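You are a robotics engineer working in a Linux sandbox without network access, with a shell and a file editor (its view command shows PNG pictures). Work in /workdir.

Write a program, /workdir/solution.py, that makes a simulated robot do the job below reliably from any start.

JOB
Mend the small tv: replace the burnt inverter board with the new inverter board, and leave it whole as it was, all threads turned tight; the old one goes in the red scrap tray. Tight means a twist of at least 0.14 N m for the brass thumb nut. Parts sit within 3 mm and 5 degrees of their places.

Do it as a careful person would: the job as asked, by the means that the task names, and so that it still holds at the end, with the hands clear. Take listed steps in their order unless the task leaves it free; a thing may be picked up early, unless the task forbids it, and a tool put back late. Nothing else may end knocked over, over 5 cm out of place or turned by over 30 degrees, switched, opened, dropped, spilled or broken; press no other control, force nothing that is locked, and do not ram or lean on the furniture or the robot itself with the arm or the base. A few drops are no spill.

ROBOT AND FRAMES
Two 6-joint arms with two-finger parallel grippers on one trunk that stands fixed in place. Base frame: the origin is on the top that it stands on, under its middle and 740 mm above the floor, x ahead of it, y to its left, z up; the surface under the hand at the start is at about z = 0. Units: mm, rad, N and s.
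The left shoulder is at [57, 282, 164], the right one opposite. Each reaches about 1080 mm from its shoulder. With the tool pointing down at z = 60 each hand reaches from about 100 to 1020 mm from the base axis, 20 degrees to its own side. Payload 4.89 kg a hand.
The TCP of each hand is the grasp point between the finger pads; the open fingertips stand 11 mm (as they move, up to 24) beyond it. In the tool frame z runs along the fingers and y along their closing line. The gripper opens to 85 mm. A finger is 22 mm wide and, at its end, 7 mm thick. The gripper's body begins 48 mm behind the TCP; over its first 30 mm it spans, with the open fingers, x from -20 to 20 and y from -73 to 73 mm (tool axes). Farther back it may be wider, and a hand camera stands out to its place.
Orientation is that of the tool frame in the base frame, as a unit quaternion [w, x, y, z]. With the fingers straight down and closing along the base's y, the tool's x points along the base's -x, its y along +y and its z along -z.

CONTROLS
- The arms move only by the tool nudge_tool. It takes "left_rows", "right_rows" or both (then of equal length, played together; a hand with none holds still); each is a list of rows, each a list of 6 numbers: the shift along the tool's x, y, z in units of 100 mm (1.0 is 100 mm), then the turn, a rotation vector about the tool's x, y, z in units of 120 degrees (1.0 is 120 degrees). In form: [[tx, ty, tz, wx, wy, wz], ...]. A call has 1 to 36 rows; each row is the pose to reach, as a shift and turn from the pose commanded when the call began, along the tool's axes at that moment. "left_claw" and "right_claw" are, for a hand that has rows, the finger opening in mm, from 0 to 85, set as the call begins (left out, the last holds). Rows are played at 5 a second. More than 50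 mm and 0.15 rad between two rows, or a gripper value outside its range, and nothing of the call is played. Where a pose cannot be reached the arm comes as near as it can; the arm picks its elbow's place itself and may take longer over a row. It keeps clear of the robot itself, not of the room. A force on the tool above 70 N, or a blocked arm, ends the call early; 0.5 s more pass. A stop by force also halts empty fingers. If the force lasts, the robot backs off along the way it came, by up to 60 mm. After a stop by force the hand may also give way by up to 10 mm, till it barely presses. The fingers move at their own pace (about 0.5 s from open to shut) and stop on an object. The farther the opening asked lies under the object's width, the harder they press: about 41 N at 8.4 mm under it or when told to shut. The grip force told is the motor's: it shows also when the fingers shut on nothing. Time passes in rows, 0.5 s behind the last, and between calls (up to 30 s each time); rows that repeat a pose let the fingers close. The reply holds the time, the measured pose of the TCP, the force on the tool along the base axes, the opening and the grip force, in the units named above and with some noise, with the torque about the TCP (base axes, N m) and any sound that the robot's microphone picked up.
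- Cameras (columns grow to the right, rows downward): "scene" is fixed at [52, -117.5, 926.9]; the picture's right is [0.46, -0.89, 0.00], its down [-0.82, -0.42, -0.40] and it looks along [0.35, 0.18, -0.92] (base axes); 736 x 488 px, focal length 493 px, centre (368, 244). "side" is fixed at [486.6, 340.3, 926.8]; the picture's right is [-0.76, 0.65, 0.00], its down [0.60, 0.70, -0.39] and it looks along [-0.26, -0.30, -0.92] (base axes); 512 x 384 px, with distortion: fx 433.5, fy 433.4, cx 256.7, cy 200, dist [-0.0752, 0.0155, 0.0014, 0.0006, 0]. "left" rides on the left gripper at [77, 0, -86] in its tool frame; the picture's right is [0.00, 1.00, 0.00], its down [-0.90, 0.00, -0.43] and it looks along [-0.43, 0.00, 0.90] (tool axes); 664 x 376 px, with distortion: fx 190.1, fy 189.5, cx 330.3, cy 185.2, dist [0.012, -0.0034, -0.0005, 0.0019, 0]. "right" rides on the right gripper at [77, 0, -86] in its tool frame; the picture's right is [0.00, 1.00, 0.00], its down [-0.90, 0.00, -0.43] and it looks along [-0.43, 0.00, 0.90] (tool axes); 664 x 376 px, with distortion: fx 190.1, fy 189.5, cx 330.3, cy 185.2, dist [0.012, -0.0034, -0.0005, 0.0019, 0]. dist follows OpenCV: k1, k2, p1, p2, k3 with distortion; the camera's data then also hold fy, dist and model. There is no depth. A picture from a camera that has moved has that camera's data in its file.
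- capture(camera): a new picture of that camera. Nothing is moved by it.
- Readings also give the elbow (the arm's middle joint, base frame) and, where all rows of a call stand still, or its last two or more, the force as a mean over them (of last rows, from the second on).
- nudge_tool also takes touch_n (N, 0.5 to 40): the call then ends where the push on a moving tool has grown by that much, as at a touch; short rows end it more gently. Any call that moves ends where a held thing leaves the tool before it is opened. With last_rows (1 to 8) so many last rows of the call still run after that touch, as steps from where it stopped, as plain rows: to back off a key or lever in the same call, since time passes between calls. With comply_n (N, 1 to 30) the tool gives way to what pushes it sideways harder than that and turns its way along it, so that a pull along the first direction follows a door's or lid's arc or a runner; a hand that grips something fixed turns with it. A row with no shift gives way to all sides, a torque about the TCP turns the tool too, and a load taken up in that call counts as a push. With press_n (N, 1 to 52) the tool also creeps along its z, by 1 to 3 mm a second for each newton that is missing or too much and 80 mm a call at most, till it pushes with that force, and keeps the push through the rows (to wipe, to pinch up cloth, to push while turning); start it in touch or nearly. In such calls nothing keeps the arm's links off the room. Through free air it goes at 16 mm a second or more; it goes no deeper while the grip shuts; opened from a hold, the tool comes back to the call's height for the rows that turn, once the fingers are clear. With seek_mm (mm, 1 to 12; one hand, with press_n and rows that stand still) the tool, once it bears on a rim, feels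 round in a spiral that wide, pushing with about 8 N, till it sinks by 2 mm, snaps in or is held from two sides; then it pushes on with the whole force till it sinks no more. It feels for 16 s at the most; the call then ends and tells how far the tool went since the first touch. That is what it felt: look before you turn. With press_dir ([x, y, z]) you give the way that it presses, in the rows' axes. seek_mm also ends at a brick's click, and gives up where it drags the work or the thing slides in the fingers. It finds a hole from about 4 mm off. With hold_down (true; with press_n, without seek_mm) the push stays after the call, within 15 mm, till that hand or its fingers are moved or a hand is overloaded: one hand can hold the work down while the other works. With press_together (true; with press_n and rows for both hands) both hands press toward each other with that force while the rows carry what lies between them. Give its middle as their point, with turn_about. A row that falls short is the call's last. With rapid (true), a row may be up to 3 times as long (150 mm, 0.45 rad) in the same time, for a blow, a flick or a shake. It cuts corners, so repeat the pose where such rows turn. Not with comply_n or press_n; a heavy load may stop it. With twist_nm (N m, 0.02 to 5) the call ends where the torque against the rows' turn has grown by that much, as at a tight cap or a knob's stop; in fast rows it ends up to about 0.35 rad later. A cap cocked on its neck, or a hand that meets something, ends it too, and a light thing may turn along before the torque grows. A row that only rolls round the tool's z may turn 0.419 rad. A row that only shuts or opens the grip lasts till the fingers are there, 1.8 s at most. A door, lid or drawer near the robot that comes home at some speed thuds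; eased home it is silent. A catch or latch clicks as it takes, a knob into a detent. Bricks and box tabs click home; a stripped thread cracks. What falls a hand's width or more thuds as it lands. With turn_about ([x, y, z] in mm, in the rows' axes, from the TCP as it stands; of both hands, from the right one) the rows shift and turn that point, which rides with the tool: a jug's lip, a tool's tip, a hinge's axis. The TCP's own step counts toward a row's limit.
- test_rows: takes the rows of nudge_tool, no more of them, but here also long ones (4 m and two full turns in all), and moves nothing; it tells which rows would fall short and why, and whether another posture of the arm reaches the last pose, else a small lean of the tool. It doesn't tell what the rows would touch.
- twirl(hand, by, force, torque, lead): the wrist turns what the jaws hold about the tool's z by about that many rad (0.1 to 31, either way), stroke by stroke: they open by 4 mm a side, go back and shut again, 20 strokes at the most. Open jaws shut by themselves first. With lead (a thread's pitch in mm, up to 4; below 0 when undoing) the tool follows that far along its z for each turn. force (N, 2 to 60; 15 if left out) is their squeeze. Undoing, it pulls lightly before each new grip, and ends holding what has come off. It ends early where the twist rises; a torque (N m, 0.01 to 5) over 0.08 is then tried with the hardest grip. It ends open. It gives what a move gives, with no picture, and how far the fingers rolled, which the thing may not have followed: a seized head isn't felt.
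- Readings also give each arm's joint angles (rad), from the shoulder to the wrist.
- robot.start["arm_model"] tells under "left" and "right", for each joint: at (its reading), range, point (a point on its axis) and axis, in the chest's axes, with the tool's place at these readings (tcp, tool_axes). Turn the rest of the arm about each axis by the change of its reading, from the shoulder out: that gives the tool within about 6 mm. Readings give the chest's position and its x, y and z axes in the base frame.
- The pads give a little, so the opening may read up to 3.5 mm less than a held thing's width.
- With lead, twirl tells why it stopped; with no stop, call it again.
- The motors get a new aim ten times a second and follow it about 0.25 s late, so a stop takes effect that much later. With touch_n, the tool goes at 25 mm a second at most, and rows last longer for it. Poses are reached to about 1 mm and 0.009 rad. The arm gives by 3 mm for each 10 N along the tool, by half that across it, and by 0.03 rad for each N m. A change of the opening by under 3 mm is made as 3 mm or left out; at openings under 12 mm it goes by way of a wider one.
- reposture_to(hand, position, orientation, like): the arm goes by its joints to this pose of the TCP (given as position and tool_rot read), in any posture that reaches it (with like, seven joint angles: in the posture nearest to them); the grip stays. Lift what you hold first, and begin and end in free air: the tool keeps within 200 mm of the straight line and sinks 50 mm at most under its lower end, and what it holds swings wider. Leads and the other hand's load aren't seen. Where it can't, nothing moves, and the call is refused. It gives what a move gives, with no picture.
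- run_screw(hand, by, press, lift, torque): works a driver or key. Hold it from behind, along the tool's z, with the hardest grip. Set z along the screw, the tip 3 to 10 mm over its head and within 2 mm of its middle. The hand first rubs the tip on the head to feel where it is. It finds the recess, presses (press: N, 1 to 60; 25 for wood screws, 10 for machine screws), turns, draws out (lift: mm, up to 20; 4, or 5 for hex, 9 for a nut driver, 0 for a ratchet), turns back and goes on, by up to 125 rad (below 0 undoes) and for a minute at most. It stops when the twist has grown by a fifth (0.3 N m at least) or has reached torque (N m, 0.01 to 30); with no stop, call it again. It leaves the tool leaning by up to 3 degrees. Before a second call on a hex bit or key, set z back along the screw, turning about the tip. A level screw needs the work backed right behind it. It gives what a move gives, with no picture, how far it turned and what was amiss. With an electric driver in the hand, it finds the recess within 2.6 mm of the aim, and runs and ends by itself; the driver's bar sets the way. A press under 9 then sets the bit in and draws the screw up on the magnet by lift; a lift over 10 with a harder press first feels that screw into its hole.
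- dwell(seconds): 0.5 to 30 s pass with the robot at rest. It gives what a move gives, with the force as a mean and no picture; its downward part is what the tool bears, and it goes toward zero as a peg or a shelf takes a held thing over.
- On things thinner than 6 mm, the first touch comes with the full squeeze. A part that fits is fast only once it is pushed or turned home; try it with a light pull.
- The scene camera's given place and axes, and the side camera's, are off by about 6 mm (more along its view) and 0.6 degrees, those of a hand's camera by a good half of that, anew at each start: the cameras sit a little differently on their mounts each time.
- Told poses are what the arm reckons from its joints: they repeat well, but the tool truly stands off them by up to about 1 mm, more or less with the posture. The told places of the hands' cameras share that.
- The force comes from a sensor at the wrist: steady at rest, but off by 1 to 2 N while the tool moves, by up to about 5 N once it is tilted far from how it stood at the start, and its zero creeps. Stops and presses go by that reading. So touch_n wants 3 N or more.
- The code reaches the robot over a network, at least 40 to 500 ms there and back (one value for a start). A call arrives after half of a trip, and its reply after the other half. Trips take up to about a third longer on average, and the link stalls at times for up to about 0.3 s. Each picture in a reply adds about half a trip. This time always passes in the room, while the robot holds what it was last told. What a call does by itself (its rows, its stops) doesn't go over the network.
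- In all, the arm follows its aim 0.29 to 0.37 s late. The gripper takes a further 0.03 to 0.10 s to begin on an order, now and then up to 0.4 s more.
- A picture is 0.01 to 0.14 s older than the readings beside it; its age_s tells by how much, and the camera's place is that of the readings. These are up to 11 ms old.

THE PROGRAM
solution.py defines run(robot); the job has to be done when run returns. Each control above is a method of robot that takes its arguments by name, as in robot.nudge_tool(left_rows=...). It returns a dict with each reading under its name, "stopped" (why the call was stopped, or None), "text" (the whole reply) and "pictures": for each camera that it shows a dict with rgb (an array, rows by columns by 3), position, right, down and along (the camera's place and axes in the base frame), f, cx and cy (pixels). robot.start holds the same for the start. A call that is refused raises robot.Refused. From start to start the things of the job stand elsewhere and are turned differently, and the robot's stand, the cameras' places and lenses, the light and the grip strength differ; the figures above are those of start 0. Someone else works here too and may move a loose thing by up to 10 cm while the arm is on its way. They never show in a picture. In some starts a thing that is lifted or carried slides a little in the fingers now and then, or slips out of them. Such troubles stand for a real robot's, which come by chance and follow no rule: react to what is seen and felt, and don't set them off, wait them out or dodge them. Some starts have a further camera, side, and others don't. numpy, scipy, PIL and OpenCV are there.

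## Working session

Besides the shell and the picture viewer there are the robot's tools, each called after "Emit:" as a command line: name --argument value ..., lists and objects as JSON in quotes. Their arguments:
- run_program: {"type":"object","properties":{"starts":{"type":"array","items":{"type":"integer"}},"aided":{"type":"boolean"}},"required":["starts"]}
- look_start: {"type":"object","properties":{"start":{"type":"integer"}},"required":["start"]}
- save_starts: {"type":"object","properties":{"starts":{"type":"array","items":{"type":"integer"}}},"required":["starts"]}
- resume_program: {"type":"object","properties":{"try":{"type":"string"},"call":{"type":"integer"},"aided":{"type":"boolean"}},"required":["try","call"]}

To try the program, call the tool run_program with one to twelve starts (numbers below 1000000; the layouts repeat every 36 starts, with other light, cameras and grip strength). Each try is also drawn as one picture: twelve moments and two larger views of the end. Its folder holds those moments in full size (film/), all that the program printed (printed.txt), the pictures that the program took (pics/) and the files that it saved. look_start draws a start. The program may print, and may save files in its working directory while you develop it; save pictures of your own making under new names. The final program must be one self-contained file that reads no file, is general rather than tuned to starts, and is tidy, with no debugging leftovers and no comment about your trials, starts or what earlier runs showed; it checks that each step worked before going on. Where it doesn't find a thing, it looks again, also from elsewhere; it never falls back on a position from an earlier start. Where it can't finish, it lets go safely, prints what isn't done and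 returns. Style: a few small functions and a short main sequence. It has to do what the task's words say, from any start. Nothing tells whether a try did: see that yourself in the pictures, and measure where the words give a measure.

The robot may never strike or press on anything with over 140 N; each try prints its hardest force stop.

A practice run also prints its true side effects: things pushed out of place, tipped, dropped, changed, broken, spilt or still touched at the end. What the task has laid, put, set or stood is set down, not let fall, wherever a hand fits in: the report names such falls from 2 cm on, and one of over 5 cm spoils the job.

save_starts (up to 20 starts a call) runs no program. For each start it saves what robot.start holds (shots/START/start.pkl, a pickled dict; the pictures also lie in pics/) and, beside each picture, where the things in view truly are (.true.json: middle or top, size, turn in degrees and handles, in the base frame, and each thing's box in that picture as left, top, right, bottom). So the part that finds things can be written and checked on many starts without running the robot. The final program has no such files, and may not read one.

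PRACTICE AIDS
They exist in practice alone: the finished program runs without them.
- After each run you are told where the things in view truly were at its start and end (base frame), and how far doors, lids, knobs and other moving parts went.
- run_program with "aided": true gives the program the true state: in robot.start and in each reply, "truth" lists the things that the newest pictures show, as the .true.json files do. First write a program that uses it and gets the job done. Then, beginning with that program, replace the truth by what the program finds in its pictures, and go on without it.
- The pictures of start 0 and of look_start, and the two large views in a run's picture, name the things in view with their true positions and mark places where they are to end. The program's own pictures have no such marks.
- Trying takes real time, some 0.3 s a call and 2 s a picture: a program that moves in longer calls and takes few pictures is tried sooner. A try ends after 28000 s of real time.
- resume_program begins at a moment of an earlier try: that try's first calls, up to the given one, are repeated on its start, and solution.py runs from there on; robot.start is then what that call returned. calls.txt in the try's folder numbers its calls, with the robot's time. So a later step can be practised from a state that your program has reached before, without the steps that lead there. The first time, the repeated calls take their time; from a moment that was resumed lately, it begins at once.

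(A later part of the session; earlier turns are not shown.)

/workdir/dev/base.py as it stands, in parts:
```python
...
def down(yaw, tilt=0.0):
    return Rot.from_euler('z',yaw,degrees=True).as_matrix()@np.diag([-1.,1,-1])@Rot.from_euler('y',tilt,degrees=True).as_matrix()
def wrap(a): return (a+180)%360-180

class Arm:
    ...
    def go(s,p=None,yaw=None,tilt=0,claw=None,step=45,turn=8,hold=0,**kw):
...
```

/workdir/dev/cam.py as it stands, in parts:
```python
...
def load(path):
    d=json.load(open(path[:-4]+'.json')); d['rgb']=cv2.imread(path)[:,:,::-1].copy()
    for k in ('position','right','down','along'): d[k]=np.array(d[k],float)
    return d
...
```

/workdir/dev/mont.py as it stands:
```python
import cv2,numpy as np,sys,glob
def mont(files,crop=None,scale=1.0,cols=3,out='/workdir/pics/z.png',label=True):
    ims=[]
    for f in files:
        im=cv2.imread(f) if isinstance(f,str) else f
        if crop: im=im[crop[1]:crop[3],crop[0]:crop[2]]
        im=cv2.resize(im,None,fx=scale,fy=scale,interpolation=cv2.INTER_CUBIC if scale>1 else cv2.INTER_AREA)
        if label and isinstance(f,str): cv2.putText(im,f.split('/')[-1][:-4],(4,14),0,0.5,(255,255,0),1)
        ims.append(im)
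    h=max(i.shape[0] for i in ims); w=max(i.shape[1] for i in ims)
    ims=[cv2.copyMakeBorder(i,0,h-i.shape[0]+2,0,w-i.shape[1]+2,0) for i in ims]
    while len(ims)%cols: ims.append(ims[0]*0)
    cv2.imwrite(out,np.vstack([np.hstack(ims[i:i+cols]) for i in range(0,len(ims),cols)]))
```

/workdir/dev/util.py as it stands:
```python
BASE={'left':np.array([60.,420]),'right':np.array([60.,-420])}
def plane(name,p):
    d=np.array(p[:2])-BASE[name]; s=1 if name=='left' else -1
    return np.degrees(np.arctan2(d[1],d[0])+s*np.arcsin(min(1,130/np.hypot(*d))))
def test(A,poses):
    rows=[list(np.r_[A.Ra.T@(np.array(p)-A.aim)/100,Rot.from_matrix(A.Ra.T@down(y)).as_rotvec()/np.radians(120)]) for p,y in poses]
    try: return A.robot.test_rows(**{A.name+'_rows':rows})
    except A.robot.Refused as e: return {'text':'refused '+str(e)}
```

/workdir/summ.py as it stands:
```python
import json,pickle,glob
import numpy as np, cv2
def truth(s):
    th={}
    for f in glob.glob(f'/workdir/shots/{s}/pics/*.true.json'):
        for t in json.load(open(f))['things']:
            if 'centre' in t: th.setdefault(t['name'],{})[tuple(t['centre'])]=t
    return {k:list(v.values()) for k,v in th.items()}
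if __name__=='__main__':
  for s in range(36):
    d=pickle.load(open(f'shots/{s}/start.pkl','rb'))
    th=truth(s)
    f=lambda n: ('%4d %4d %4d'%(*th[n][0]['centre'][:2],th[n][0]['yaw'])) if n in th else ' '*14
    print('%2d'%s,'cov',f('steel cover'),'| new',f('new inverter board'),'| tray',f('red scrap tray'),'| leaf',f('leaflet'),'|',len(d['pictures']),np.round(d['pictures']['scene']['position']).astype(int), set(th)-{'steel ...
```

```bash
cd /workdir; python3 - <<'E' > dev/boards.txt
from summ import truth
print('B=',{s:(*[int(v) for v in truth(s)['new inverter board'][0]['centre'][:2]],int(truth(s)['new inverter board'][0]['yaw'])) for s in range(36)})
E
cat > dev/e12.py <<'E'
def polar(name,f,rho,z):
    a=np.radians(f); s=1 if name=='left' else -1
    return [*(BASE[name]+rho*np.array([np.cos(a),np.sin(a)])+s*130*np.array([np.sin(a),-np.cos(a)])),z]
def test(A,poses):
    rows=[list(np.r_[A.Ra.T@(np.array(p)-A.aim)/100,Rot.from_matrix(A.Ra.T@down(y,t)).as_rotvec()/np.radians(120)]) for p,y,t in poses]
    try: return A.robot.test_rows(**{A.name+'_rows':rows})['text']
    except A.robot.Refused as e: return 'refused '+str(e)
def scan(A,keys,out,full):
    for s in keys:
        x,y,yw=B[s]; f=plane(A.name,(x,y)); res=[]
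        for o in (0,180):
            q=wrap(yw+o-f)
            if abs(q)>165: continue
            for t in ((0,15,-15,30,-30,45,-45) if s in full else (0,)):
                r=test(A,[((x,y,110),f+q,t),((x,y,28),f+q,t)]) if abs(f+q-A.yaw)<175 else 'far'
                res.append((o,round(q),t,'ok' if 'every' in r else '-')); out.write(f'{A.name} {s} {B[s]} {o} {t} {r}\n')
                if 'every' in r: break
        print(A.name,s,B[s],[r[:3] for r in res if r[3]=='ok'])
def main(robot):
    robot._c=900
    A=Arm(robot,'right'); L=Arm(robot,'left'); out=open('tests.txt','w')
    L.go([*L.aim[:2],400],claw=44); A.go([*A.aim[:2],450],claw=44); L.go([400,330,400],0)
    A.go(polar('right',30,300,680),30); L.go([280,120,150],plane('left',(200,170)))
    near=[2,4,5,6,7,8,9,15,17,18,20,21,23,24,25,26,28,29,32]
    scan(L,range(36),out,near)
    L.go([330,250,450],0)
    for f in range(0,181,30): L.go(polar('left',f,300,600),f)
    print(L.q); A.go([330,-100,400],60); A.go([250,150,150],plane('right',(100,200))); robot.capture(camera='scene');robot.capture(camera='side')
    scan(A,near,out,near)
E
cat dev/base.py dev/util.py dev/boards.txt dev/e12.py > solution.py
```

```text
(no output)
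```

Emit:
run_program --starts '[0]'

```text
start 0: the program ran to its end; ended at 29 s after 137 calls; force stops 0; side effects: none; picture: runs/014_start0/film.png
truly, at the start (base frame, mm): small television middle [320.0, -55.0, 32.0], turned -98.0 degrees; new inverter board middle [108.0, 137.0, 7.0], turned 31.0 degrees; insulating frame middle [270.0, -47.0, 46.0], turned -98.0 degrees; steel cover middle [270.0, -47.0, 59.0], turned -98.0 degrees; brass thumb nut middle [278.0, 4.0, 61.0], turned -98.0 degrees; brass thumb nut middle [263.0, -99.0, 61.0], turned -98.0 degrees; red scrap tray top [386.0, 283.0, 4.0], turned 88.0 degrees; leaflet middle [608.0, 73.0, 133.0], turned -97.0 degrees; red scrap tray middle [386.0, 283.0, 13.0], turned 88.0 degrees
truly, at the end (base frame, mm): small television middle [320.0, -55.0, 32.0], turned -98.0 degrees; new inverter board middle [108.0, 137.0, 7.0], turned 31.0 degrees; insulating frame middle [270.0, -47.0, 46.0], turned -98.0 degrees; steel cover middle [270.0, -47.0, 59.0], turned -98.0 degrees; brass thumb nut middle [278.0, 4.0, 61.0], turned -98.0 degrees; brass thumb nut middle [263.0, -99.0, 61.0], turned -98.0 degrees; red scrap tray top [386.0, 283.0, 4.0], turned 88.0 degrees
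, -30), (180, -106, 30)]
left 6 (154, 212, -43) [(0, -12, 15)]
left 7 (192, 216, 96) [(0, 121, -15), (180, -59, 15)]
left 8 (110, 88, 0) [(0, 59, 0), (180, -121, 0)]
left 9 (44, 247, -112) [(0, -65, 30), (180, 115, -30)]
left 10 (240, 173, 107) [(0, 136, 0), (180, -44, 0)]
left 11 (127, 170, 34) [(0, 79, 0), (180, -101, 0)]
left 12 (79, 131, 45) [(0, 105, 0), (180, -75, 0)]
left 13 (145, 147, -177) [(0, -131, 0), (180, 49, 0)]
left 14 (133, 105, 154) [(0, -153, 0), (180, 27, 0)]
left 15 (152, 229, -17) [(0, 9, 15)]
left 16 (157, 120, 138) [(180, 6, 0)]
left 17 (0, 178, -82) [(0, -10, 0)]
left 18 (42, 199, -169) [(0, -110, 30), (180, 70, -30)]
left 19 (129, 153, -51) [(0, -4, 0)]
left 20 (187, 432, 52) []
left 21 (144, 291, 6) []
left 22 (116, 146, 95) [(0, 146, 0), (180, -34, 0)]
left 23 (145, 284, -12) [(0, -8, 45)]
left 24 (44, 85, 179) [(0, -111, 0), (180, 69, 0)]
left 25 (170, 206, -167) [(0, -137, -15), (180, 43, 15)]
left 26 (94, 189, 106) [(0, 154, -15), (180, -26, 15)]
left 27 (235, 118, 156) [(180, 14, 0)]
left 28 (161, 253, 131) [(0, 148, -15), (180, -32, 15)]
left 29 (164, 79, 50) [(0, 102, 0), (180, -78, 0)]
left 30 (319, 151, -168) [(0, -142, 0), (180, 38, 0)]
left 31 (123, 149, 78) [(0, 127, 0), (180, -53, 0)]
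left 32 (70, 245, -126) [(0, -87, 30), (180, 93, -30)]
left 33 (141, 191, 14) []
left 34 (132, 121, 61) [(0, 112, 0), (180, -68, 0)]
left 35 (184, 102, -168) [(0, -122, 0), (180, 58, 0)]
SHORT p [-199.6  602.6  601. ] F [ 0.3  0.7 -0.2] Mz -0.01 w 44.1  t 29.1
clock: 29.1
left_position: [-199.6, 602.6, 601.0]
left_tool_rot: [0.003, 0.995, -0.099, 0.001]
left_force: [0.3, 0.7, -0.2]
left_moment: [-0.1, 0.05, -0.01]
left_gripper_width: 44.1
left_finger_force: 0.2
left_joint angles: [-2.96, -0.236, 0.0, 1.061, 0.824, 1.576, -0.017]
left_elbow: [159.0, 408.9, 576.9]
left hand out of reach, approached as far as the arm can: row 3 (row 3: joint 1 at its end (1 is at the shoulder); short by 23.0 mm and 0.07 rad)
right_position: [255.0, -157.9, 680.5]
right_tool_rot: [0.0, -0.26, 0.966, 0.0]
right_force: [0.2, -0.3, -0.4]
right_moment: [0.03, 0.02, 0.0]
right_gripper_width: 44.4
right_finger_force: 0.1
right_joint angles: [0.508, -0.019, 0.0, 0.572, 0.553, 1.571, -0.016]
right_elbow: [48.9, -418.1, 589.1]
left joints allow a turn about the tool's z of: [2.967, -2.967]
chest position: [-0.0, -0.3, 163.9]
chest axes: [[1.0, 0.0001, 0.0], [-0.0001, 1.0, 0.0], [0.0, 0.0, 1.0]]
EXIT short
real 28 {'nudge_tool': (13, 10.6), 'test_rows': (124, 17.3)}
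```

```bash
cd /workdir; head -8 runs/014_start0/printed.txt; grep -E "^left (5|20|21|33|23) " runs/014_start0/tests.txt | cut -c1-330; sed -i 's/range(0,181,30)/range(15,166,30)/; s/    scan(L,range(36),out,near)/    pass/' dev/e12.py; sed -i 's/near=\[2,4,/near=[33,2,4,/' dev/e12.py; cat dev/base.py dev/util.py dev/boards.txt dev/e12.py > solution.py
```

```text
left 0 (108, 137, 31) [(0, 84, 0), (180, -96, 0)]
left 1 (225, 151, 98) [(0, 132, 0), (180, -48, 0)]
left 2 (138, 198, 117) [(0, 154, -15), (180, -26, 15)]
left 3 (323, 279, 158) [(180, -20, 0)]
left 4 (-46, 160, 73) [(0, 158, 0), (180, -22, 0)]
left 5 (-83, 266, -21) [(0, 74, -30), (180, -106, 30)]
left 6 (154, 212, -43) [(0, -12, 15)]
left 7 (192, 216, 96) [(0, 121, -15), (180, -59, 15)]
left 5 (-83, 266, -21) 0 0 left hand would fall short: row 2 (row 2: the arm would meet the robot's body; short by 37.0 mm and 0.0 rad; no clear posture reaches the last pose from here; it does with the tool turned by [0.244, 0.105, 0.0] rad about the base axes)
left 5 (-83, 266, -21) 0 15 left hand would fall short: row 1, 2 (row 1: the arm would meet the robot's body; short by 99.0 mm and 0.07 rad; no clear posture reaches the last pose from here; it does with the tool turned by [0.227, 0.105, -0.052] rad about the base axes)
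left 5 (-83, 266, -21) 0 -15 left hand would fall short: row 2 (row 2: the arm would meet the robot's body; short by 17.0 mm and 0.0 rad; no clear posture reaches the last pose from here; it does with the tool turned by [-0.244, 0.087, -0.07] rad about the base axes)
left 5 (-83, 266, -21) 0 30 left hand would fall short: row 1, 2 (row 1: the arm would meet the robot's body; short by 112.0 mm and 0.157 rad; no clear posture reaches the last pose from here; it does with the tool turned by [0.209, -0.087, -0.14] rad about the base axes)
left 5 (-83, 266, -21) 0 -30 every row is in reach
left 5 (-83, 266, -21) 180 0 left hand would fall short: row 1, 2 (row 1: the arm would meet the robot's body; short by 125.0 mm and 0.925 rad; no clear posture reaches the last pose from here; it does with the tool turned by [0.244, -0.087, 0.0] rad about the base axes)
left 5 (-83, 266, -21) 180 15 left hand would fall short: row 2 (row 2: the arm would meet the robot's body; short by 17.0 mm and 0.0 rad; no clear posture reaches the last pose from here; it does with the tool turned by [0.244, -0.087, 0.07] rad about the base axes)
left 5 (-83, 266, -21) 180 -15 left hand would fall short: row 1, 2 (row 1: the arm would meet the robot's body; short by 178.0 mm and 1.326 rad; no clear posture reaches the last pose from here; it does with the tool turned by [0.244, -0.087, -0.07] rad about the base axes)
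left 5 (-83, 266, -21) 180 30 every row is in reach
left 20 (187, 432, 52) 0 0 left hand would fall short: row 1, 2 (row 1: the arm would meet the robot's body; short by 144.0 mm and 0.646 rad; no clear posture reaches the last pose from here)
left 20 (187, 432, 52) 0 15 left hand would fall short: row 1, 2 (row 1: the arm would meet the robot's body; short by 134.0 mm and 0.628 rad; no clear posture reaches the last pose from here)
left 20 (187, 432, 52) 0 -15 left hand would fall short: row 1, 2 (row 1: the arm would meet the robot's body; short by 144.0 mm and 0.681 rad; no clear posture reaches the last pose from here)
left 20 (187, 432, 52) 0 30 left hand would fall short: row 1, 2 (row 1: the arm would meet the robot's body; short by 109.0 mm and 0.524 rad; no clear posture reaches the last pose from here)
left 20 (187, 432, 52) 0 -30 left hand would fall short: row 1, 2 (row 1: the arm would meet the robot's body; short by 142.0 mm and 0.681 rad; no clear posture reaches the last pose from here)
left 20 (187, 432, 52) 0 45 left hand would fall short: row 1, 2 (row 1: the arm would meet the robot's body; short by 100.0 mm and 0.506 rad; no clear posture reaches the last pose from here)
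left 20 (187, 432, 52) 0 -45 left hand would fall short: row 1, 2 (row 1: the arm would meet the robot's body; short by 138.0 mm and 0.698 rad; no clear posture reaches the last pose from here)
left 20 (187, 432, 52) 180 0 far
left 20 (187, 432, 52) 180 15 far
left 20 (187, 432, 52) 180 -15 far
left 20 (187, 432, 52) 180 30 far
left 20 (187, 432, 52) 180 -30 far
left 20 (187, 432, 52) 180 45 far
left 20 (187, 432, 52) 180 -45 far
left 21 (144, 291, 6) 0 0 left hand would fall short: row 1, 2 (row 1: the arm would meet the robot's body; short by 60.0 mm and 0.192 rad; no clear posture reaches the last pose from here; it does with the tool turned by [0.332, 0.401, 0.0] rad about the base axes)
left 21 (144, 291, 6) 0 15 left hand would fall short: row 1, 2 (row 1: the arm would meet the robot's body; short by 44.0 mm and 0.14 rad; no clear posture reaches the last pose from here; it does with the tool turned by [0.314, 0.401, -0.087] rad about the base axes)
left 21 (144, 291, 6) 0 -15 left hand would fall short: row 1, 2 (row 1: the arm would meet the robot's body; short by 70.0 mm and 0.227 rad; no clear posture reaches the last pose from here; it does with the tool turned by [0.506, 0.052, 0.14] rad about the base axes)
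left 21 (144, 291, 6) 0 30 left hand would fall short: row 1, 2 (row 1: the arm would meet the robot's body; short by 17.0 mm and 0.07 rad; no clear posture reaches the last pose from here; it does with the tool turned by [0.14, 0.209, -0.087] rad about the base axes)
left 21 (144, 291, 6) 0 -30 left hand would fall short: row 1, 2 (row 1: the arm would meet the robot's body; short by 74.0 mm and 0.279 rad; no clear posture reaches the last pose from here; it does with the tool turned by [0.454, 0.052, 0.262] rad about the base axes)
left 21 (144, 291, 6) 0 45 left hand would fall short: row 1, 2 (row 1: the arm would meet the robot's body; short by 17.0 mm and 0.087 rad; no clear posture reaches the last pose from here; it does with the tool turned by [-0.035, 0.262, 0.0] rad about the base axes)
left 21 (144, 291, 6) 0 -45 left hand would fall short: row 1, 2 (row 1: the arm would meet the robot's body; short by 98.0 mm and 0.454 rad; no clear posture reaches the last pose from here; it does with the tool turned by [0.227, 0.401, 0.262] rad about the base axes)
left 23 (145, 284, -12) 0 0 left hand would fall short: row 1, 2 (row 1: the arm would meet the robot's body; short by 54.0 mm and 0.087 rad; no clear posture reaches the last pose from here; it does with the tool turned by [0.436, 0.279, 0.0] rad about the base axes)
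left 23 (145, 284, -12) 0 15 left hand would fall short: row 1, 2 (row 1: the arm would meet the robot's body; short by 28.0 mm and 0.052 rad; no clear posture reaches the last pose from here; it does with the tool turned by [0.105, 0.506, 0.0] rad about the base axes)
left 23 (145, 284, -12) 0 -15 left hand would fall short: row 1, 2 (row 1: the arm would meet the robot's body; short by 70.0 mm and 0.14 rad; no clear posture reaches the last pose from here)
left 23 (145, 284, -12) 0 30 left hand would fall short: row 2 (row 2: the arm would meet the robot's body; short by 70.0 mm and 0.0 rad; no clear posture reaches the last pose from here; it does with the tool turned by [0.052, 0.262, 0.0] rad about the base axes)
left 23 (145, 284, -12) 0 -30 left hand would fall short: row 1, 2 (row 1: the arm would meet the robot's body; short by 84.0 mm and 0.244 rad; no clear posture reaches the last pose from here)
left 23 (145, 284, -12) 0 45 every row is in reach
left 33 (141, 191, 14) 0 0 left hand would fall short: row 2 (row 2: the arm would meet the robot's body; short by 8.0 mm and 0.0 rad; no clear posture reaches the last pose from here; it does with the tool turned by [-0.262, -0.07, 0.0] rad about the base axes)
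left 33 (141, 191, 14) 180 0 left hand would fall short: row 2 (row 2: the arm would meet the robot's body; short by 8.0 mm and 0.0 rad; no clear posture reaches the last pose from here; it does with the tool turned by [0.262, 0.07, 0.0] rad about the base axes)
```

Emit:
run_program --starts '[0]'

```text
start 0: the program ran to its end; ended at 29 s after 68 calls; force stops 0; side effects: none; picture: runs/015_start0/film.png
truly, at the start (base frame, mm): small television middle [320.0, -55.0, 32.0], turned -98.0 degrees; new inverter board middle [108.0, 137.0, 7.0], turned 31.0 degrees; insulating frame middle [270.0, -47.0, 46.0], turned -98.0 degrees; steel cover middle [270.0, -47.0, 59.0], turned -98.0 degrees; brass thumb nut middle [278.0, 4.0, 61.0], turned -98.0 degrees; brass thumb nut middle [263.0, -99.0, 61.0], turned -98.0 degrees; red scrap tray top [386.0, 283.0, 4.0], turned 88.0 degrees; leaflet middle [608.0, 73.0, 133.0], turned -97.0 degrees; red scrap tray middle [386.0, 283.0, 13.0], turned 88.0 degrees
truly, at the end (base frame, mm): small television middle [320.0, -55.0, 32.0], turned -98.0 degrees; new inverter board middle [108.0, 137.0, 7.0], turned 31.0 degrees; insulating frame middle [270.0, -47.0, 46.0], turned -98.0 degrees; steel cover middle [270.0, -47.0, 59.0], turned -98.0 degrees; brass thumb nut middle [278.0, 4.0, 61.0], turned -98.0 degrees; brass thumb nut middle [263.0, -99.0, 61.0], turned -98.0 degrees; burnt inverter board middle [270.0, -47.0, 44.0], turned -98.0 degrees; red scrap tray top [386.0, 283.0, 4.0], turned 88.0 degrees; red scrap tray middle [386.0, 283.0, 13.0], turned 88.0 degrees; leaflet middle [608.0, 73.0, 133.0], turned -97.0 degrees
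[-2.892, -0.218, 0.0, 1.051, 0.831, 1.571, -0.014]
right 33 (141, 191, 14) [(0, -56, 0), (180, 124, 0)]
right 2 (138, 198, 117) [(0, 46, 0), (180, -134, 0)]
right 4 (-46, 160, 73) [(0, -15, 15)]
right 5 (-83, 266, -21) [(0, -112, 0), (180, 68, 0)]
right 6 (154, 212, -43) [(0, -113, 0), (180, 67, 0)]
right 7 (192, 216, 96) [(0, 29, 0), (180, -151, 0)]
right 8 (110, 88, 0) [(0, -70, 0), (180, 110, 0)]
right 9 (44, 247, -112) [(180, -12, 0)]
right 15 (152, 229, -17) [(0, -87, 0), (180, 93, 0)]
right 17 (0, 178, -82) [(180, 15, 0)]
right 18 (42, 199, -169) [(0, 111, 0), (180, -69, 0)]
right 20 (187, 432, 52) []
right 21 (144, 291, 6) [(0, -67, 15), (180, 113, -15)]
right 23 (145, 284, -12) [(0, -85, 0), (180, 95, 0)]
right 24 (44, 85, 179) [(0, 102, 0), (180, -78, 0)]
right 25 (170, 206, -167) [(0, 125, 0), (180, -55, 0)]
right 26 (94, 189, 106) [(0, 32, 0), (180, -148, 0)]
right 28 (161, 253, 131) [(0, 61, 0), (180, -119, 0)]
right 29 (164, 79, 50) [(0, -13, 0)]
right 32 (70, 245, -126) [(0, 156, 0), (180, -24, 0)]
real 24 {'nudge_tool': (14, 15.9), 'capture': (2, 1.3), 'test_rows': (52, 7.0)}
```

```bash
cd /workdir; grep -E "^right (20|21) " runs/015_start0/tests.txt | cut -c1-330; cd dev; python3 -c "
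from mont import *
import glob
mont(sorted(glob.glob('/workdir/shots/20/pics/*.png')),cols=2,scale=1.2)
"
```

```text
right 20 (187, 432, 52) 0 0 right hand would fall short: row 1, 2 (row 1: the arm would meet the other arm; short by 62.0 mm and 0.087 rad; no clear posture reaches the last pose from here)
right 20 (187, 432, 52) 0 15 right hand would fall short: row 1, 2 (row 1: the arm would meet the other arm; short by 55.0 mm and 0.087 rad; no clear posture reaches the last pose from here)
right 20 (187, 432, 52) 0 -15 right hand would fall short: row 1, 2 (row 1: the arm would meet the other arm; short by 64.0 mm and 0.087 rad; no clear posture reaches the last pose from here)
right 20 (187, 432, 52) 0 30 right hand would fall short: row 1, 2 (row 1: joint 3 at its end (1 is at the shoulder); short by 64.0 mm and 0.14 rad; no clear posture reaches the last pose from here)
right 20 (187, 432, 52) 0 -30 right hand would fall short: row 1, 2 (row 1: the arm would meet the other arm; short by 65.0 mm and 0.14 rad; no clear posture reaches the last pose from here)
right 20 (187, 432, 52) 0 45 right hand would fall short: row 1, 2 (row 1: joint 3 at its end (1 is at the shoulder); short by 98.0 mm and 0.279 rad; no clear posture reaches the last pose from here)
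right 20 (187, 432, 52) 0 -45 right hand would fall short: row 1, 2 (row 1: the arm would meet the other arm; short by 65.0 mm and 0.192 rad; no clear posture reaches the last pose from here)
right 20 (187, 432, 52) 180 0 right hand would fall short: row 1, 2 (row 1: the arm would meet the other arm; short by 35.0 mm and 0.332 rad; no clear posture reaches the last pose from here)
right 20 (187, 432, 52) 180 15 right hand would fall short: row 1, 2 (row 1: the arm would meet the other arm; short by 54.0 mm and 0.506 rad; no clear posture reaches the last pose from here)
right 20 (187, 432, 52) 180 -15 right hand would fall short: row 1, 2 (row 1: joint 3 at its end (1 is at the shoulder); short by 16.0 mm and 0.14 rad; no clear posture reaches the last pose from here)
right 20 (187, 432, 52) 180 30 right hand would fall short: row 1, 2 (row 1: the arm would meet the other arm; short by 66.0 mm and 0.611 rad; no clear posture reaches the last pose from here)
right 20 (187, 432, 52) 180 -30 right hand would fall short: row 1, 2 (row 1: joint 3 at its end (1 is at the shoulder); short by 57.0 mm and 0.541 rad; no clear posture reaches the last pose from here)
right 20 (187, 432, 52) 180 45 right hand would fall short: row 1, 2 (row 1: the arm would meet the other arm; short by 75.0 mm and 0.733 rad; no clear posture reaches the last pose from here)
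right 20 (187, 432, 52) 180 -45 right hand would fall short: row 1, 2 (row 1: joint 3 at its end (1 is at the shoulder); short by 83.0 mm and 0.785 rad; no clear posture reaches the last pose from here)
right 21 (144, 291, 6) 0 0 right hand would fall short: row 2 (row 2: the arm would meet the robot's body; short by 23.0 mm and 0.0 rad; no clear posture reaches the last pose from here; it does with the tool turned by [-0.035, 0.262, 0.0] rad about the base axes)
right 21 (144, 291, 6) 0 15 every row is in reach
right 21 (144, 291, 6) 180 0 right hand would fall short: row 2 (row 2: the arm would meet the robot's body; short by 23.0 mm and 0.0 rad; no clear posture reaches the last pose from here; it does with the tool turned by [0.262, 0.035, 0.0] rad about the base axes)
right 21 (144, 291, 6) 180 15 right hand would fall short: row 2 (row 2: the arm would meet the robot's body; short by 29.0 mm and 0.0 rad; no clear posture reaches the last pose from here; it does with the tool turned by [0.506, 0.052, 0.14] rad about the base axes)
right 21 (144, 291, 6) 180 -15 every row is in reach
```

View /workdir/pics/z.png

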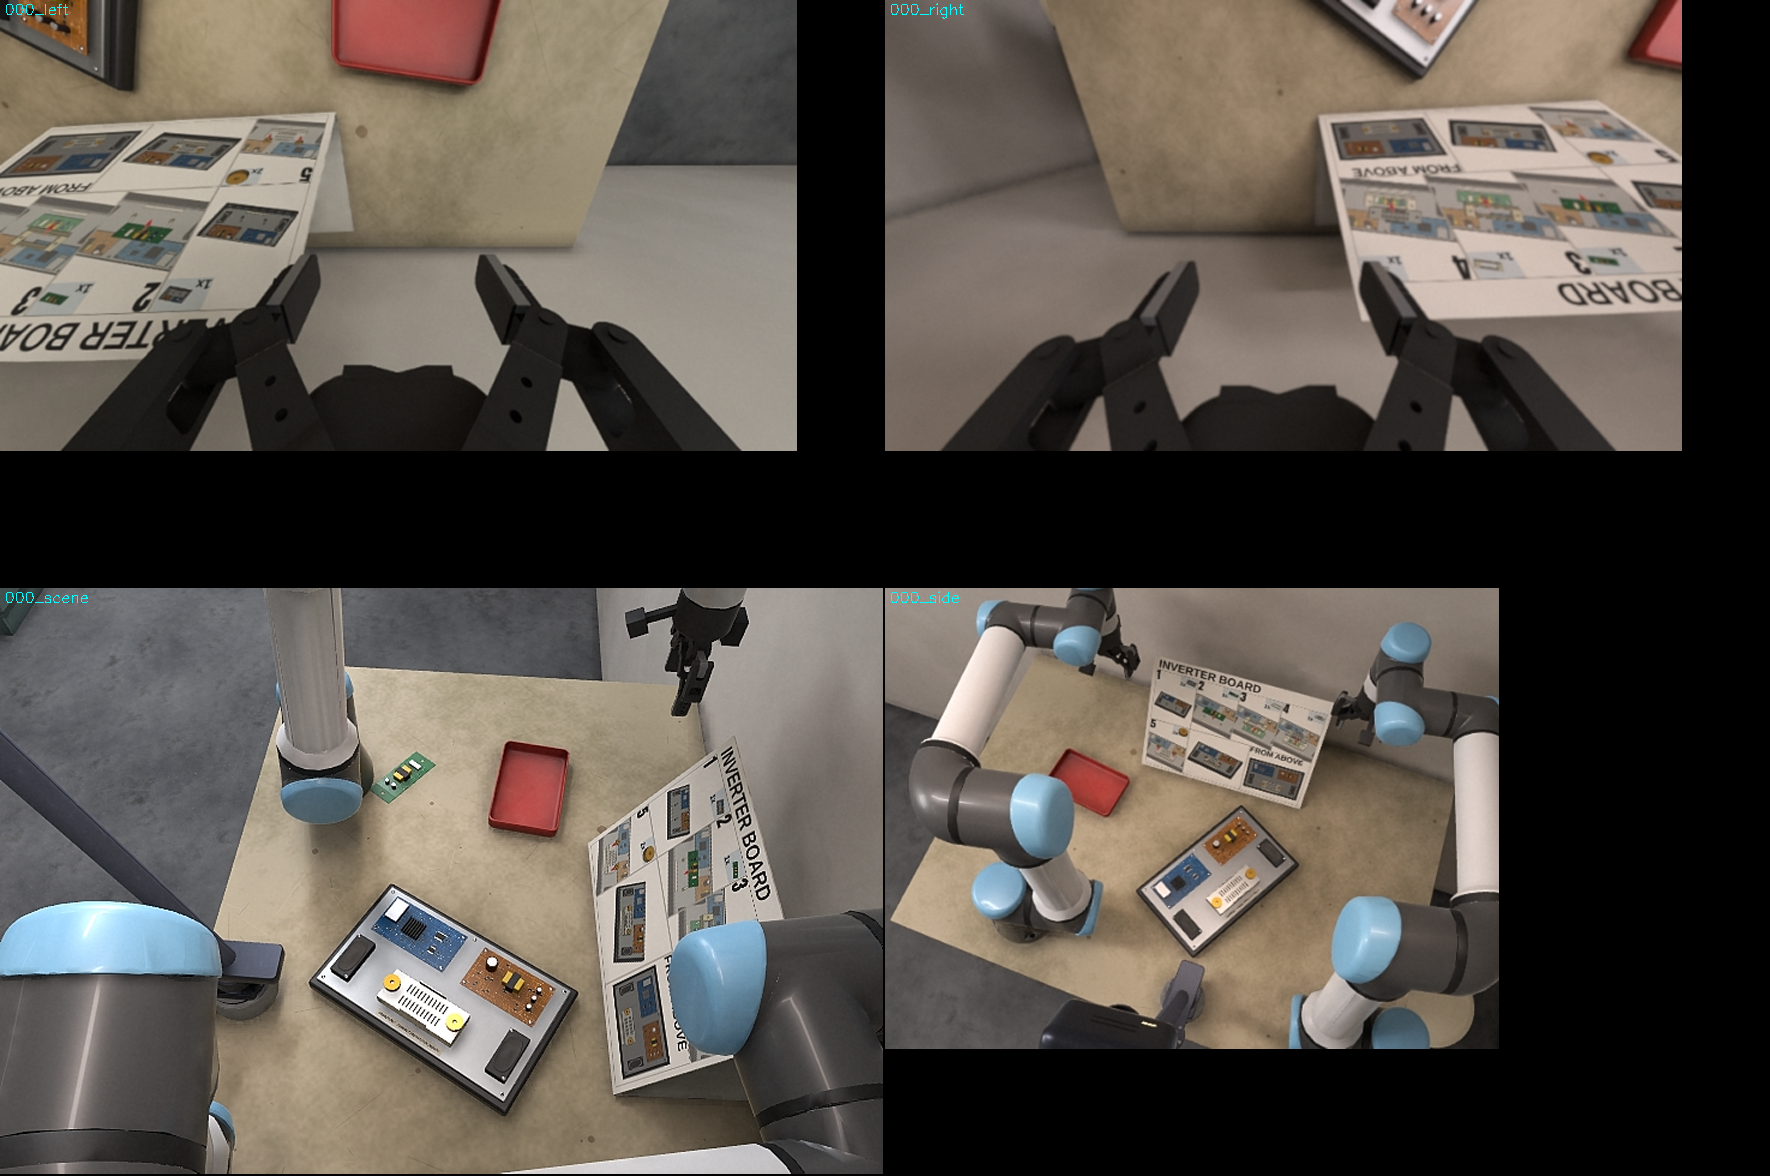

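```bash
cd /workdir; python3 - <<'E'
import pickle,numpy as np
d=pickle.load(open('shots/3/start.pkl','rb'))
print(d.keys()); m=d['arm_model']['left']; print(m)
for s in range(36):
    d=pickle.load(open(f'shots/{s}/start.pkl','rb'))
    print(s,d['left_position'],d['left_tool_rot'],d['right_position'],d['right_tool_rot']) if s%3==0 else 0
E
grep -n -i "come off" runs/00*/printed.txt | cut -c1-400 | head -3; cd dev; python3 -c "
from mont import *
p='/workdir/runs/007_start0/pics/%03d_right.png'
mont([p%n for n in (199,207,213,215,222,226)],crop=(170,0,500,300),cols=3,scale=1.9)
"
```

```text
dict_keys(['stopped', 'text', 'clock', 'left_position', 'left_tool_rot', 'left_force', 'left_moment', 'left_gripper_width', 'left_finger_force', 'left_joint angles', 'left_elbow', 'right_position', 'right_tool_rot', 'right_force', 'right_moment', 'right_gripper_width', 'right_finger_force', 'right_joint angles', 'right_elbow', 'chest position', 'chest axes', 'pictures', 'arm_model'])
{'at': [0.43598, 0.29758, 0.0, 1.39783, 1.69594, 1.57132, 0.43581], 'range': [[-2.96706, 2.96706], [-1.65806, 1.95477], [0.0, 0.0], [0.03491, 2.86234], [-1.15192, 4.76475], [-2.96706, 2.96706], [-3.05433, 3.05433]], 'point': [[60.0, 420.0, 0.0], [1.7, 294.9, 0.0], [1.7, 294.9, 0.0], [170.0, 361.0, 406.4], [522.6, 196.8, 357.7], [468.9, 81.7, 357.7], [559.6, 39.4, 257.7]], 'axis': [[0.0, 0.0, -1.0], [0.4223, 0.9065, 0.0], [0.0, 0.0, 0.0], [0.4223, 0.9065, 0.0], [-0.4223, -0.9065, 0.0], [0.9065, -0.4223, 0.0006], [-0.0007, -0.0002, 1.0]], 'slides': [False, False, False, False, False, False, False], 'tcp': [559.7, 39.5, 115.7], 'tool_axes': [[-1.0, 0.0001, -0.0007], [0.0001, 1.0, 0.0002], [0.0007, 0.0002, -1.0]]}
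0 [607.8, 272.3, 257.5] [0.001, 0.0, 1.0, -0.001] [540.3, -150.9, 301.1] [0.0, 0.0, 1.0, 0.0]
3 [559.8, 39.5, 279.6] [0.0, 0.0, 1.0, 0.0] [526.8, -431.6, 306.8] [0.0, 0.0, 1.0, 0.0]
6 [474.6, 5.3, 267.6] [0.0, -0.001, 1.0, -0.001] [437.8, -468.3, 249.3] [0.0, 0.0, 1.0, 0.0]
9 [553.3, 92.1, 331.2] [0.001, 0.0, 1.0, 0.0] [479.5, -350.4, 302.3] [0.0, 0.0, 1.0, 0.0]
12 [597.2, 38.0, 283.2] [0.0, 0.0, 1.0, 0.0] [482.2, -409.4, 330.5] [0.0, -0.001, 1.0, -0.001]
15 [557.9, 52.1, 303.9] [0.0, 0.0, 1.0, 0.0] [473.9, -300.2, 352.8] [0.0, 0.0, 1.0, 0.0]
18 [473.9, 30.8, 292.3] [0.001, -0.001, 1.0, 0.0] [505.0, -594.8, 287.0] [0.0, 0.0, 1.0, 0.0]
21 [558.4, 54.2, 315.4] [0.0, -0.001, 1.0, 0.0] [580.1, -376.4, 304.5] [0.001, 0.0, 1.0, -0.001]
24 [571.4, 209.2, 256.4] [0.0, -0.001, 1.0, 0.0] [470.7, -306.0, 352.4] [0.001, 0.001, 1.0, 0.001]
27 [560.3, 28.3, 352.6] [0.0, -0.001, 1.0, 0.0] [444.9, -456.4, 296.5] [0.0, 0.0, 1.0, 0.0]
30 [467.5, 84.2, 349.4] [0.001, 0.0, 1.0, 0.0] [556.2, -344.9, 281.6] [0.0, 0.0, 1.0, 0.0]
33 [386.6, -43.7, 338.4] [0.0, -0.001, 1.0, 0.001] [549.3, -491.5, 323.1] [0.0, -0.001, 1.0, 0.0]
runs/004_start0/printed.txt:22:twirl p [278.    3.7  94. ] F [ 0.8 -0.1 -0.5] M [ 0.    0.11 -0.02] w 22.0 ff 41.2 stop it has come off its thread and is still held t 208.4
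runs/004_start0/printed.txt:23:   >> ['fingers rolled: -9.425', 'strokes: 4', 'stopped: it has come off its thread and is still held'] ['stopped', 'text', 'fingers rolled', 'strokes', 'truth', 'pictures']
```

View /workdir/pics/z.png

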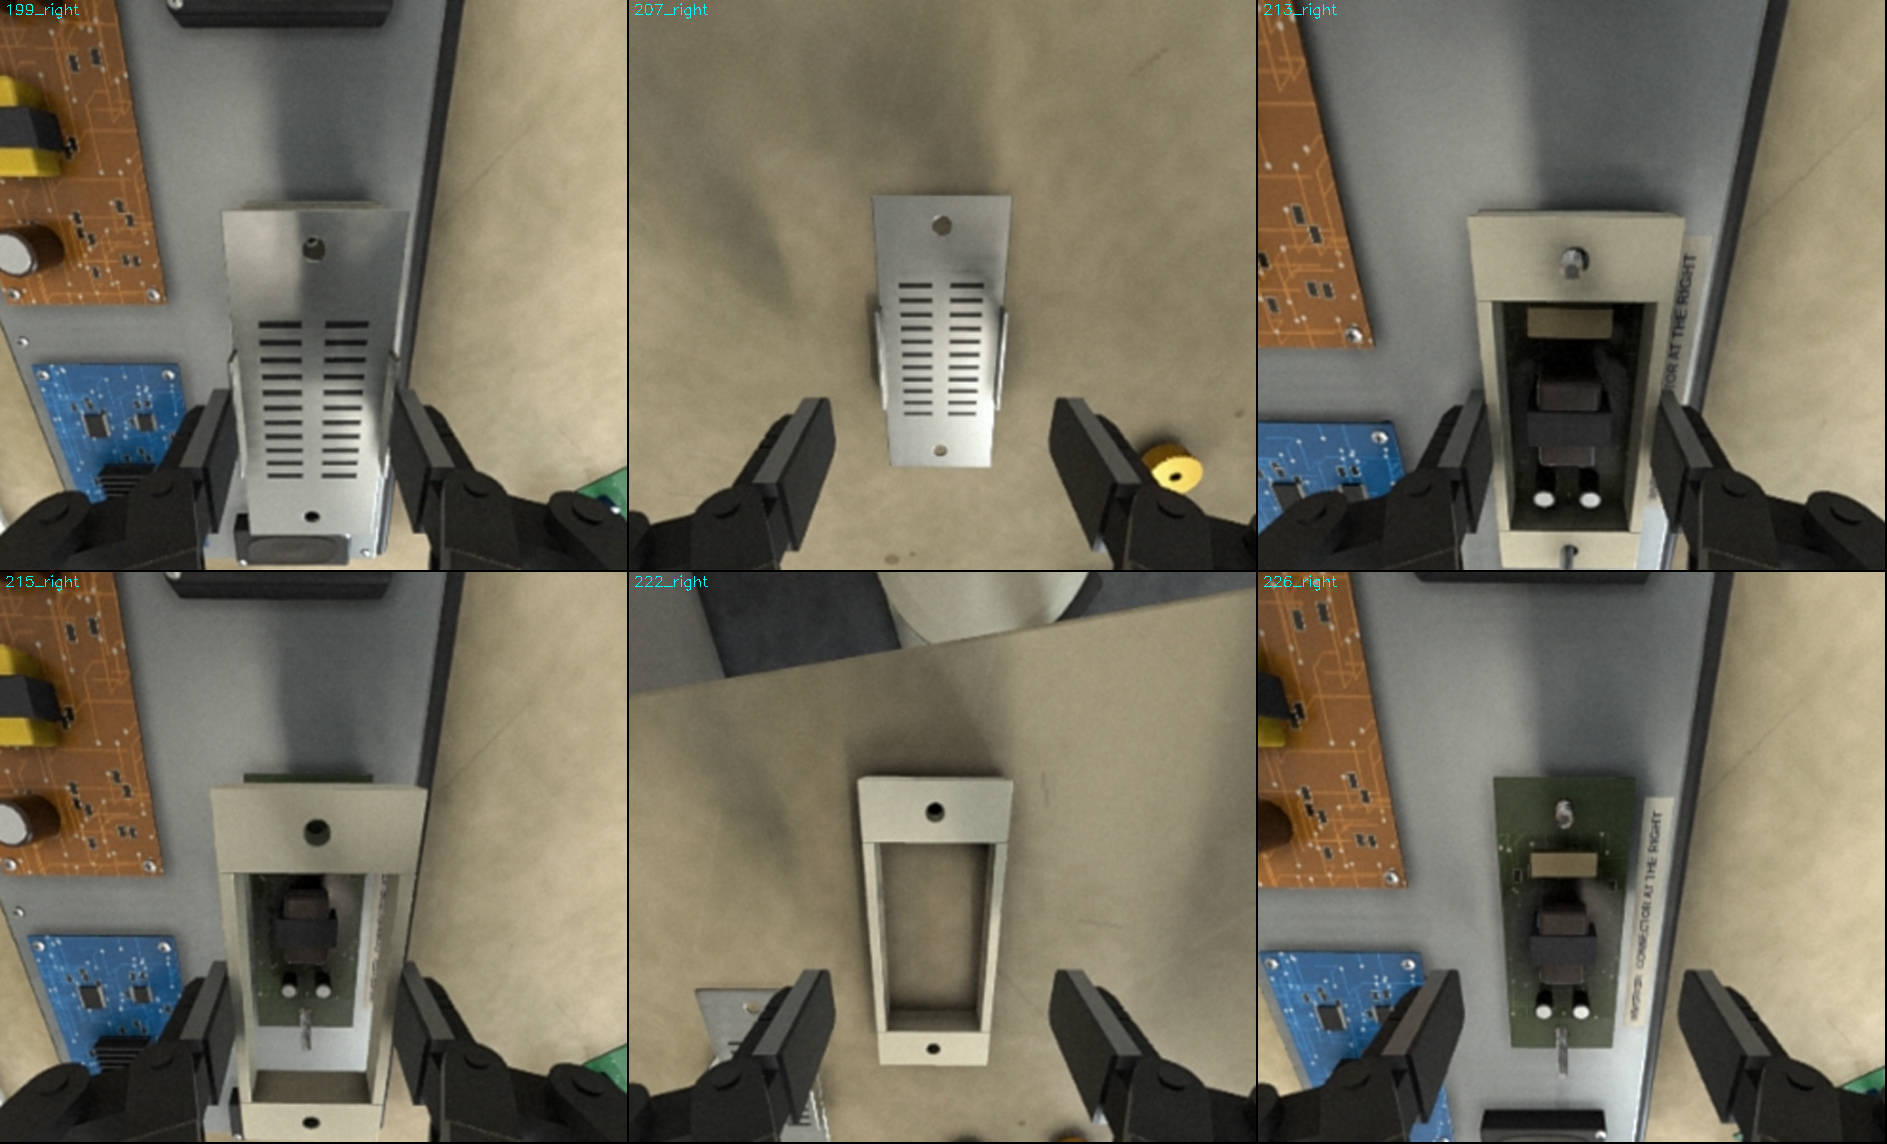

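```bash
mkdir -p /workdir/src; cd /workdir/src; cat > a_head.py <<'E'
"""Replace the burnt inverter board of the small TV, working with the left hand and its camera.

A pose is (x, y, z, yaw, pitch, roll) in mm and degrees. A hand's pose has all
angles at zero when its fingers point down and close along the base's y.
"""
import functools
import itertools
from dataclasses import dataclass

import cv2
import numpy as np
from scipy.optimize import least_squares
from scipy.spatial.transform import Rotation


class Trouble(Exception):
    """A step did not work."""


# ---------------------------------------------------------------- poses

def pose(x=0, y=0, z=0, yaw=0, pitch=0, roll=0):
    return np.array([x, y, z, yaw, pitch, roll], float)


def attitude(p):
    return Rotation.from_euler('ZYX', p[3:], degrees=True)


def placed(p, points):
    return attitude(p).apply(points) + p[:3]


def compose(a, b):
    """The pose that is b in the frame of a."""
    return np.r_[placed(a, b[:3]), (attitude(a) * attitude(b)).as_euler('ZYX', degrees=True)]


def inverse(p):
    back = attitude(p).inv()
    return np.r_[-back.apply(p[:3]), back.as_euler('ZYX', degrees=True)]


def at_height(p, z):
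    return np.r_[p[:2], z, p[3:]]


def wrap(angle):
    return (angle + 180) % 360 - 180


def apart(a, b):
    return np.linalg.norm(a[:3] - b[:3])


E
cat > c_motion.py <<'E'
# ---------------------------------------------------------------- moving

ARM_AXIS = np.array([60.0, 420.0])  # the left arm swings about this upright
ARM_OFFSET = 127                    # its hand stands this far to the side of its plane
INNER_LANE = 275                    # nearest to the upright that the hand can go at any yaw
WRIST_RANGE = 160
FINGERS_DOWN = Rotation.from_euler('y', 180, degrees=True)


def polar(p):
    """Bearing and distance from the left arm's upright."""
    x, y = p[:2] - ARM_AXIS
    return np.degrees(np.arctan2(y, x)), np.hypot(x, y)


def neutral_yaw(p):
    """The left hand's yaw at this place with its wrist in the middle of its range."""
    bearing, distance = polar(p)
    return bearing + np.degrees(np.arcsin(ARM_OFFSET / max(distance, 2 * ARM_OFFSET)))


def wrist(p):
    return wrap(p[3] - neutral_yaw(p))


def route(a, b):
    """Waypoints of the left hand that swing close to its base, clear of the post and the leaflet."""
    (bearing_a, distance_a), (bearing_b, distance_b) = polar(a), polar(b)
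    lane = max(INNER_LANE, min(distance_a, distance_b) - 6 * abs(bearing_b - bearing_a))
    corners = np.array([[bearing_a, distance_a, a[2], wrist(a), *a[4:]], [bearing_a, lane, a[2], wrist(a), *a[4:]],
                        [bearing_b, lane, b[2], wrist(b), *b[4:]], [bearing_b, distance_b, b[2], wrist(b), *b[4:]]])
    if np.hypot(*(a[:2] - b[:2])) < 40:
        corners = corners[[0, 3]]
    path = np.vstack([np.linspace(p, q, 10) for p, q in zip(corners, corners[1:])])
    bearing = np.radians(path[:, 0])
    path[:, :2] = ARM_AXIS + path[:, 1:2] * np.c_[np.cos(bearing), np.sin(bearing)]
    path[:, 3] += [neutral_yaw(p) for p in path]
    return path


def spaced(path, step, turn):
    """Poses along the path, at most step mm and turn degrees apart, without its first."""
    path = np.array(path)
    path[:, 3] = np.unwrap(path[:, 3], period=360)
    change = np.diff(path, axis=0)
    effort = np.maximum(np.linalg.norm(change[:, :3], axis=1) / step, np.linalg.norm(change[:, 3:], axis=1) / turn)
    marks = np.r_[0, np.cumsum(effort + 1e-6)]
    wanted = np.linspace(0, marks[-1], int(marks[-1]) + 2)[1:]
    return np.array([np.interp(wanted, marks, column) for column in path.T]).T


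class Hand:
    """One arm. It keeps both the pose that is measured and the aim from which rows count."""

    def __init__(self, robot, name):
        self.robot, self.name = robot, name
        self.mount = np.zeros(6)
        self.read(robot.start)
        self.aim = self.pose

    def read(self, reply):
        w, x, y, z = reply[self.name + '_tool_rot']
        angles = (Rotation.from_quat([x, y, z, w]) * FINGERS_DOWN).as_euler('ZYX', degrees=True)
        self.pose = np.r_[reply[self.name + '_position'], angles]
        self.opening = reply[self.name + '_gripper_width']
        self.stopped = reply['stopped'] or ''

    def rows(self, path):
        to_tool = (attitude(self.aim) * FINGERS_DOWN).inv()
        rows, turn = [], np.zeros(3)
        for p in path:
            short = (to_tool * attitude(p) * FINGERS_DOWN).as_rotvec(degrees=True)
            long = short * (1 - 360 / max(np.linalg.norm(short), 1e-9))
            turn = min(short, long, key=lambda option: np.linalg.norm(option - turn))
            rows.append([*(to_tool.apply(p[:3] - self.aim[:3]) / 100).tolist(), *(turn / 120).tolist()])
        return rows

    def nudge(self, path, opening=None, **options):
        """Play these poses as rows; true if the last was reached."""
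        if opening is not None:
            options[self.name + '_claw'] = opening
        reply = self.robot.nudge_tool(**{self.name + '_rows': self.rows(path)}, **options)
        self.read(reply)
        reached = not self.stopped and 'out of reach' not in reply['text']
        error = self.pose - path[-1]
        error[3] = wrap(error[3])
        self.aim = path[-1] + 0.25 * error if reached else self.pose
        return reached

    def follow(self, path, step=45, **options):
        path = spaced([self.aim, *path], step, 8)
        return all(self.nudge(path[first:first + 36], **options) for first in range(0, len(path), 36))

    def travel(self, target, **options):
        if not self.follow(route(self.aim, target), **options):
            raise Trouble(f'the {self.name} hand did not get where it was sent: {self.stopped or "out of reach"}')

    def can_follow(self, path):
        try:
            reply = self.robot.test_rows(**{self.name + '_rows': self.rows(spaced([self.aim, *path], 120, 45))})
        except self.robot.Refused:
            return False
        return 'fall short' not in reply['text']

    def set_opening(self, opening):
        self.nudge([self.aim], opening)

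    def twirl(self, **options):
        """Turn a nut; gives the angle that the fingers rolled."""
        reply = self.robot.twirl(hand=self.name, **options)
        self.read(reply)
        self.aim = self.pose
        return abs(reply['fingers rolled'])

    def look(self):
        return View(self.robot.capture(camera=self.name)['pictures'][self.name], self.mount, self.opening)


E
cat > guard.py <<'E'

import time, pickle
np.set_printoptions(suppress=True, precision=1, linewidth=200)
class Guard:
    def __init__(s,robot,calls=900,secs=2400):
        s._r=robot; s.start=robot.start; s.Refused=robot.Refused; s._c=calls; s._t=time.time(); s._s=secs; s._n=0; s.spent={}; s.truth={}; s.last=robot.start; s.note(robot.start)
    def note(s,r):
        seen={}
        for t in r.get('truth',[]):
            if 'centre' in t: seen.setdefault(t['name'],[]).append(t)
        s.truth.update(seen); s.seen=seen
    def __getattr__(s,name):
        def f(**kw):
            s._n+=1
            if s._n>s._c or time.time()-s._t>s._s: raise SystemExit('budget')
            t=time.time(); r=getattr(s._r,name)(**kw); a=s.spent.setdefault(name,[0,0.]); a[0]+=1; a[1]+=time.time()-t
            if name=='capture': s.note(r)
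            if 'clock' in r: s.last=r
            s.reply=r
            return r
        return f
    def report(s): print('real',round(time.time()-s._t),{k:(v[0],round(v[1])) for k,v in s.spent.items()})
E
cat > x1.py <<'E'
LOG=open('log.txt','w')
def log(*a): print(*a,file=LOG,flush=True)
class View:
    def __init__(s,*a): pass
def tp(g,name):
    t=g.truth[name][0]; return pose(*t['centre'][:2],0,t['yaw'])
def snap(g,L,tag):
    L.look(); log('PIC',g._n,tag,L.opening,L.pose.tolist(),{k:[(t['centre'],t['yaw'],t['tilt']) for t in v] for k,v in g.seen.items() if 'inverter' in k or 'cover' in k or 'tray' in k})
def grasp(q,t,h=27.5):
    a=np.radians(t); low=23.5*np.cos(a)+11*np.sin(a)
    return compose(pose(yaw=q),pose(16*np.sin(a),0,h-23.5+low,0,t))
def main(g):
    L,R=Hand(g,'left'),Hand(g,'right')
    L.follow([at_height(L.aim,400)]); R.follow([at_height(R.aim,450)])
    L.follow([pose(330,300,400)]); R.follow([pose(255,-158,680,30)])
    for v in (pose(330,300,400,0),pose(250,0,380,-60),pose(130,120,380,-170),pose(330,300,400,140)):
        L.travel(v); snap(g,L,'survey')
    if 'new inverter board' not in g.truth: g.capture(camera='scene')
    tv=tp(g,'steel cover'); b=tp(g,'new inverter board'); tray=tp(g,'red scrap tray')
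    for k in (-135,-45,45,135):
        L.travel(pose(*tv[:2],130,neutral_yaw(tv)+k)); snap(g,L,'calib')
    for z in (200,104):
        L.travel(at_height(tv,z)); snap(g,L,'calib')
    def ok(p):
        up=at_height(p,104)
        return abs(wrist(p))<WRIST_RANGE and L.can_follow([*route(L.aim,up),p])
    log('tray',tray,[(dx,dy,o) for dx,dy in ((0,0),(0,24),(0,-24)) for o in (0,180) if ok(compose(tray,pose(dx,dy,31,o)))])
    for t,q in itertools.product((0,15,30,45),(0,180,90,-90)):
        p=compose(b,grasp(q,t))
        if ok(p): break
    else: print('NO GRASP'); return
    print('board',b,'grasp',q,t)
    L.travel(at_height(p,104),opening=38); snap(g,L,'hover')
    b=tp(g,'new inverter board'); p=compose(b,grasp(q,t))
    L.follow([at_height(p,104),at_height(p,50)]); snap(g,L,'low'); L.follow([p],step=5,touch_n=6); log(L.pose-p,L.stopped)
    L.set_opening(10); log(L.opening); snap(g,L,'grip')
    L.follow([at_height(p,104)],step=20); snap(g,L,'lifted'); print(L.opening,L.stopped,g.seen.get('new inverter board'))
    if (q,t)==(0,0):
        L.travel(at_height(tv,112)); snap(g,L,'over'); L.travel(at_height(p,104))
    L.follow([p+pose(z=15)]); L.follow([p-pose(z=4)],step=3,touch_n=5); log(L.pose-p,L.stopped); L.set_opening(38); L.follow([at_height(p,104)]); snap(g,L,'after')
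def run(robot):
    g=Guard(robot,300,500)
    try: main(g)
    except (SystemExit,Trouble) as e: print('EXIT',e,g.reply['text'][-900:])
    g.report()
E
cat a_head.py c_motion.py guard.py x1.py > ../solution.py
```

```text
(no output)
```

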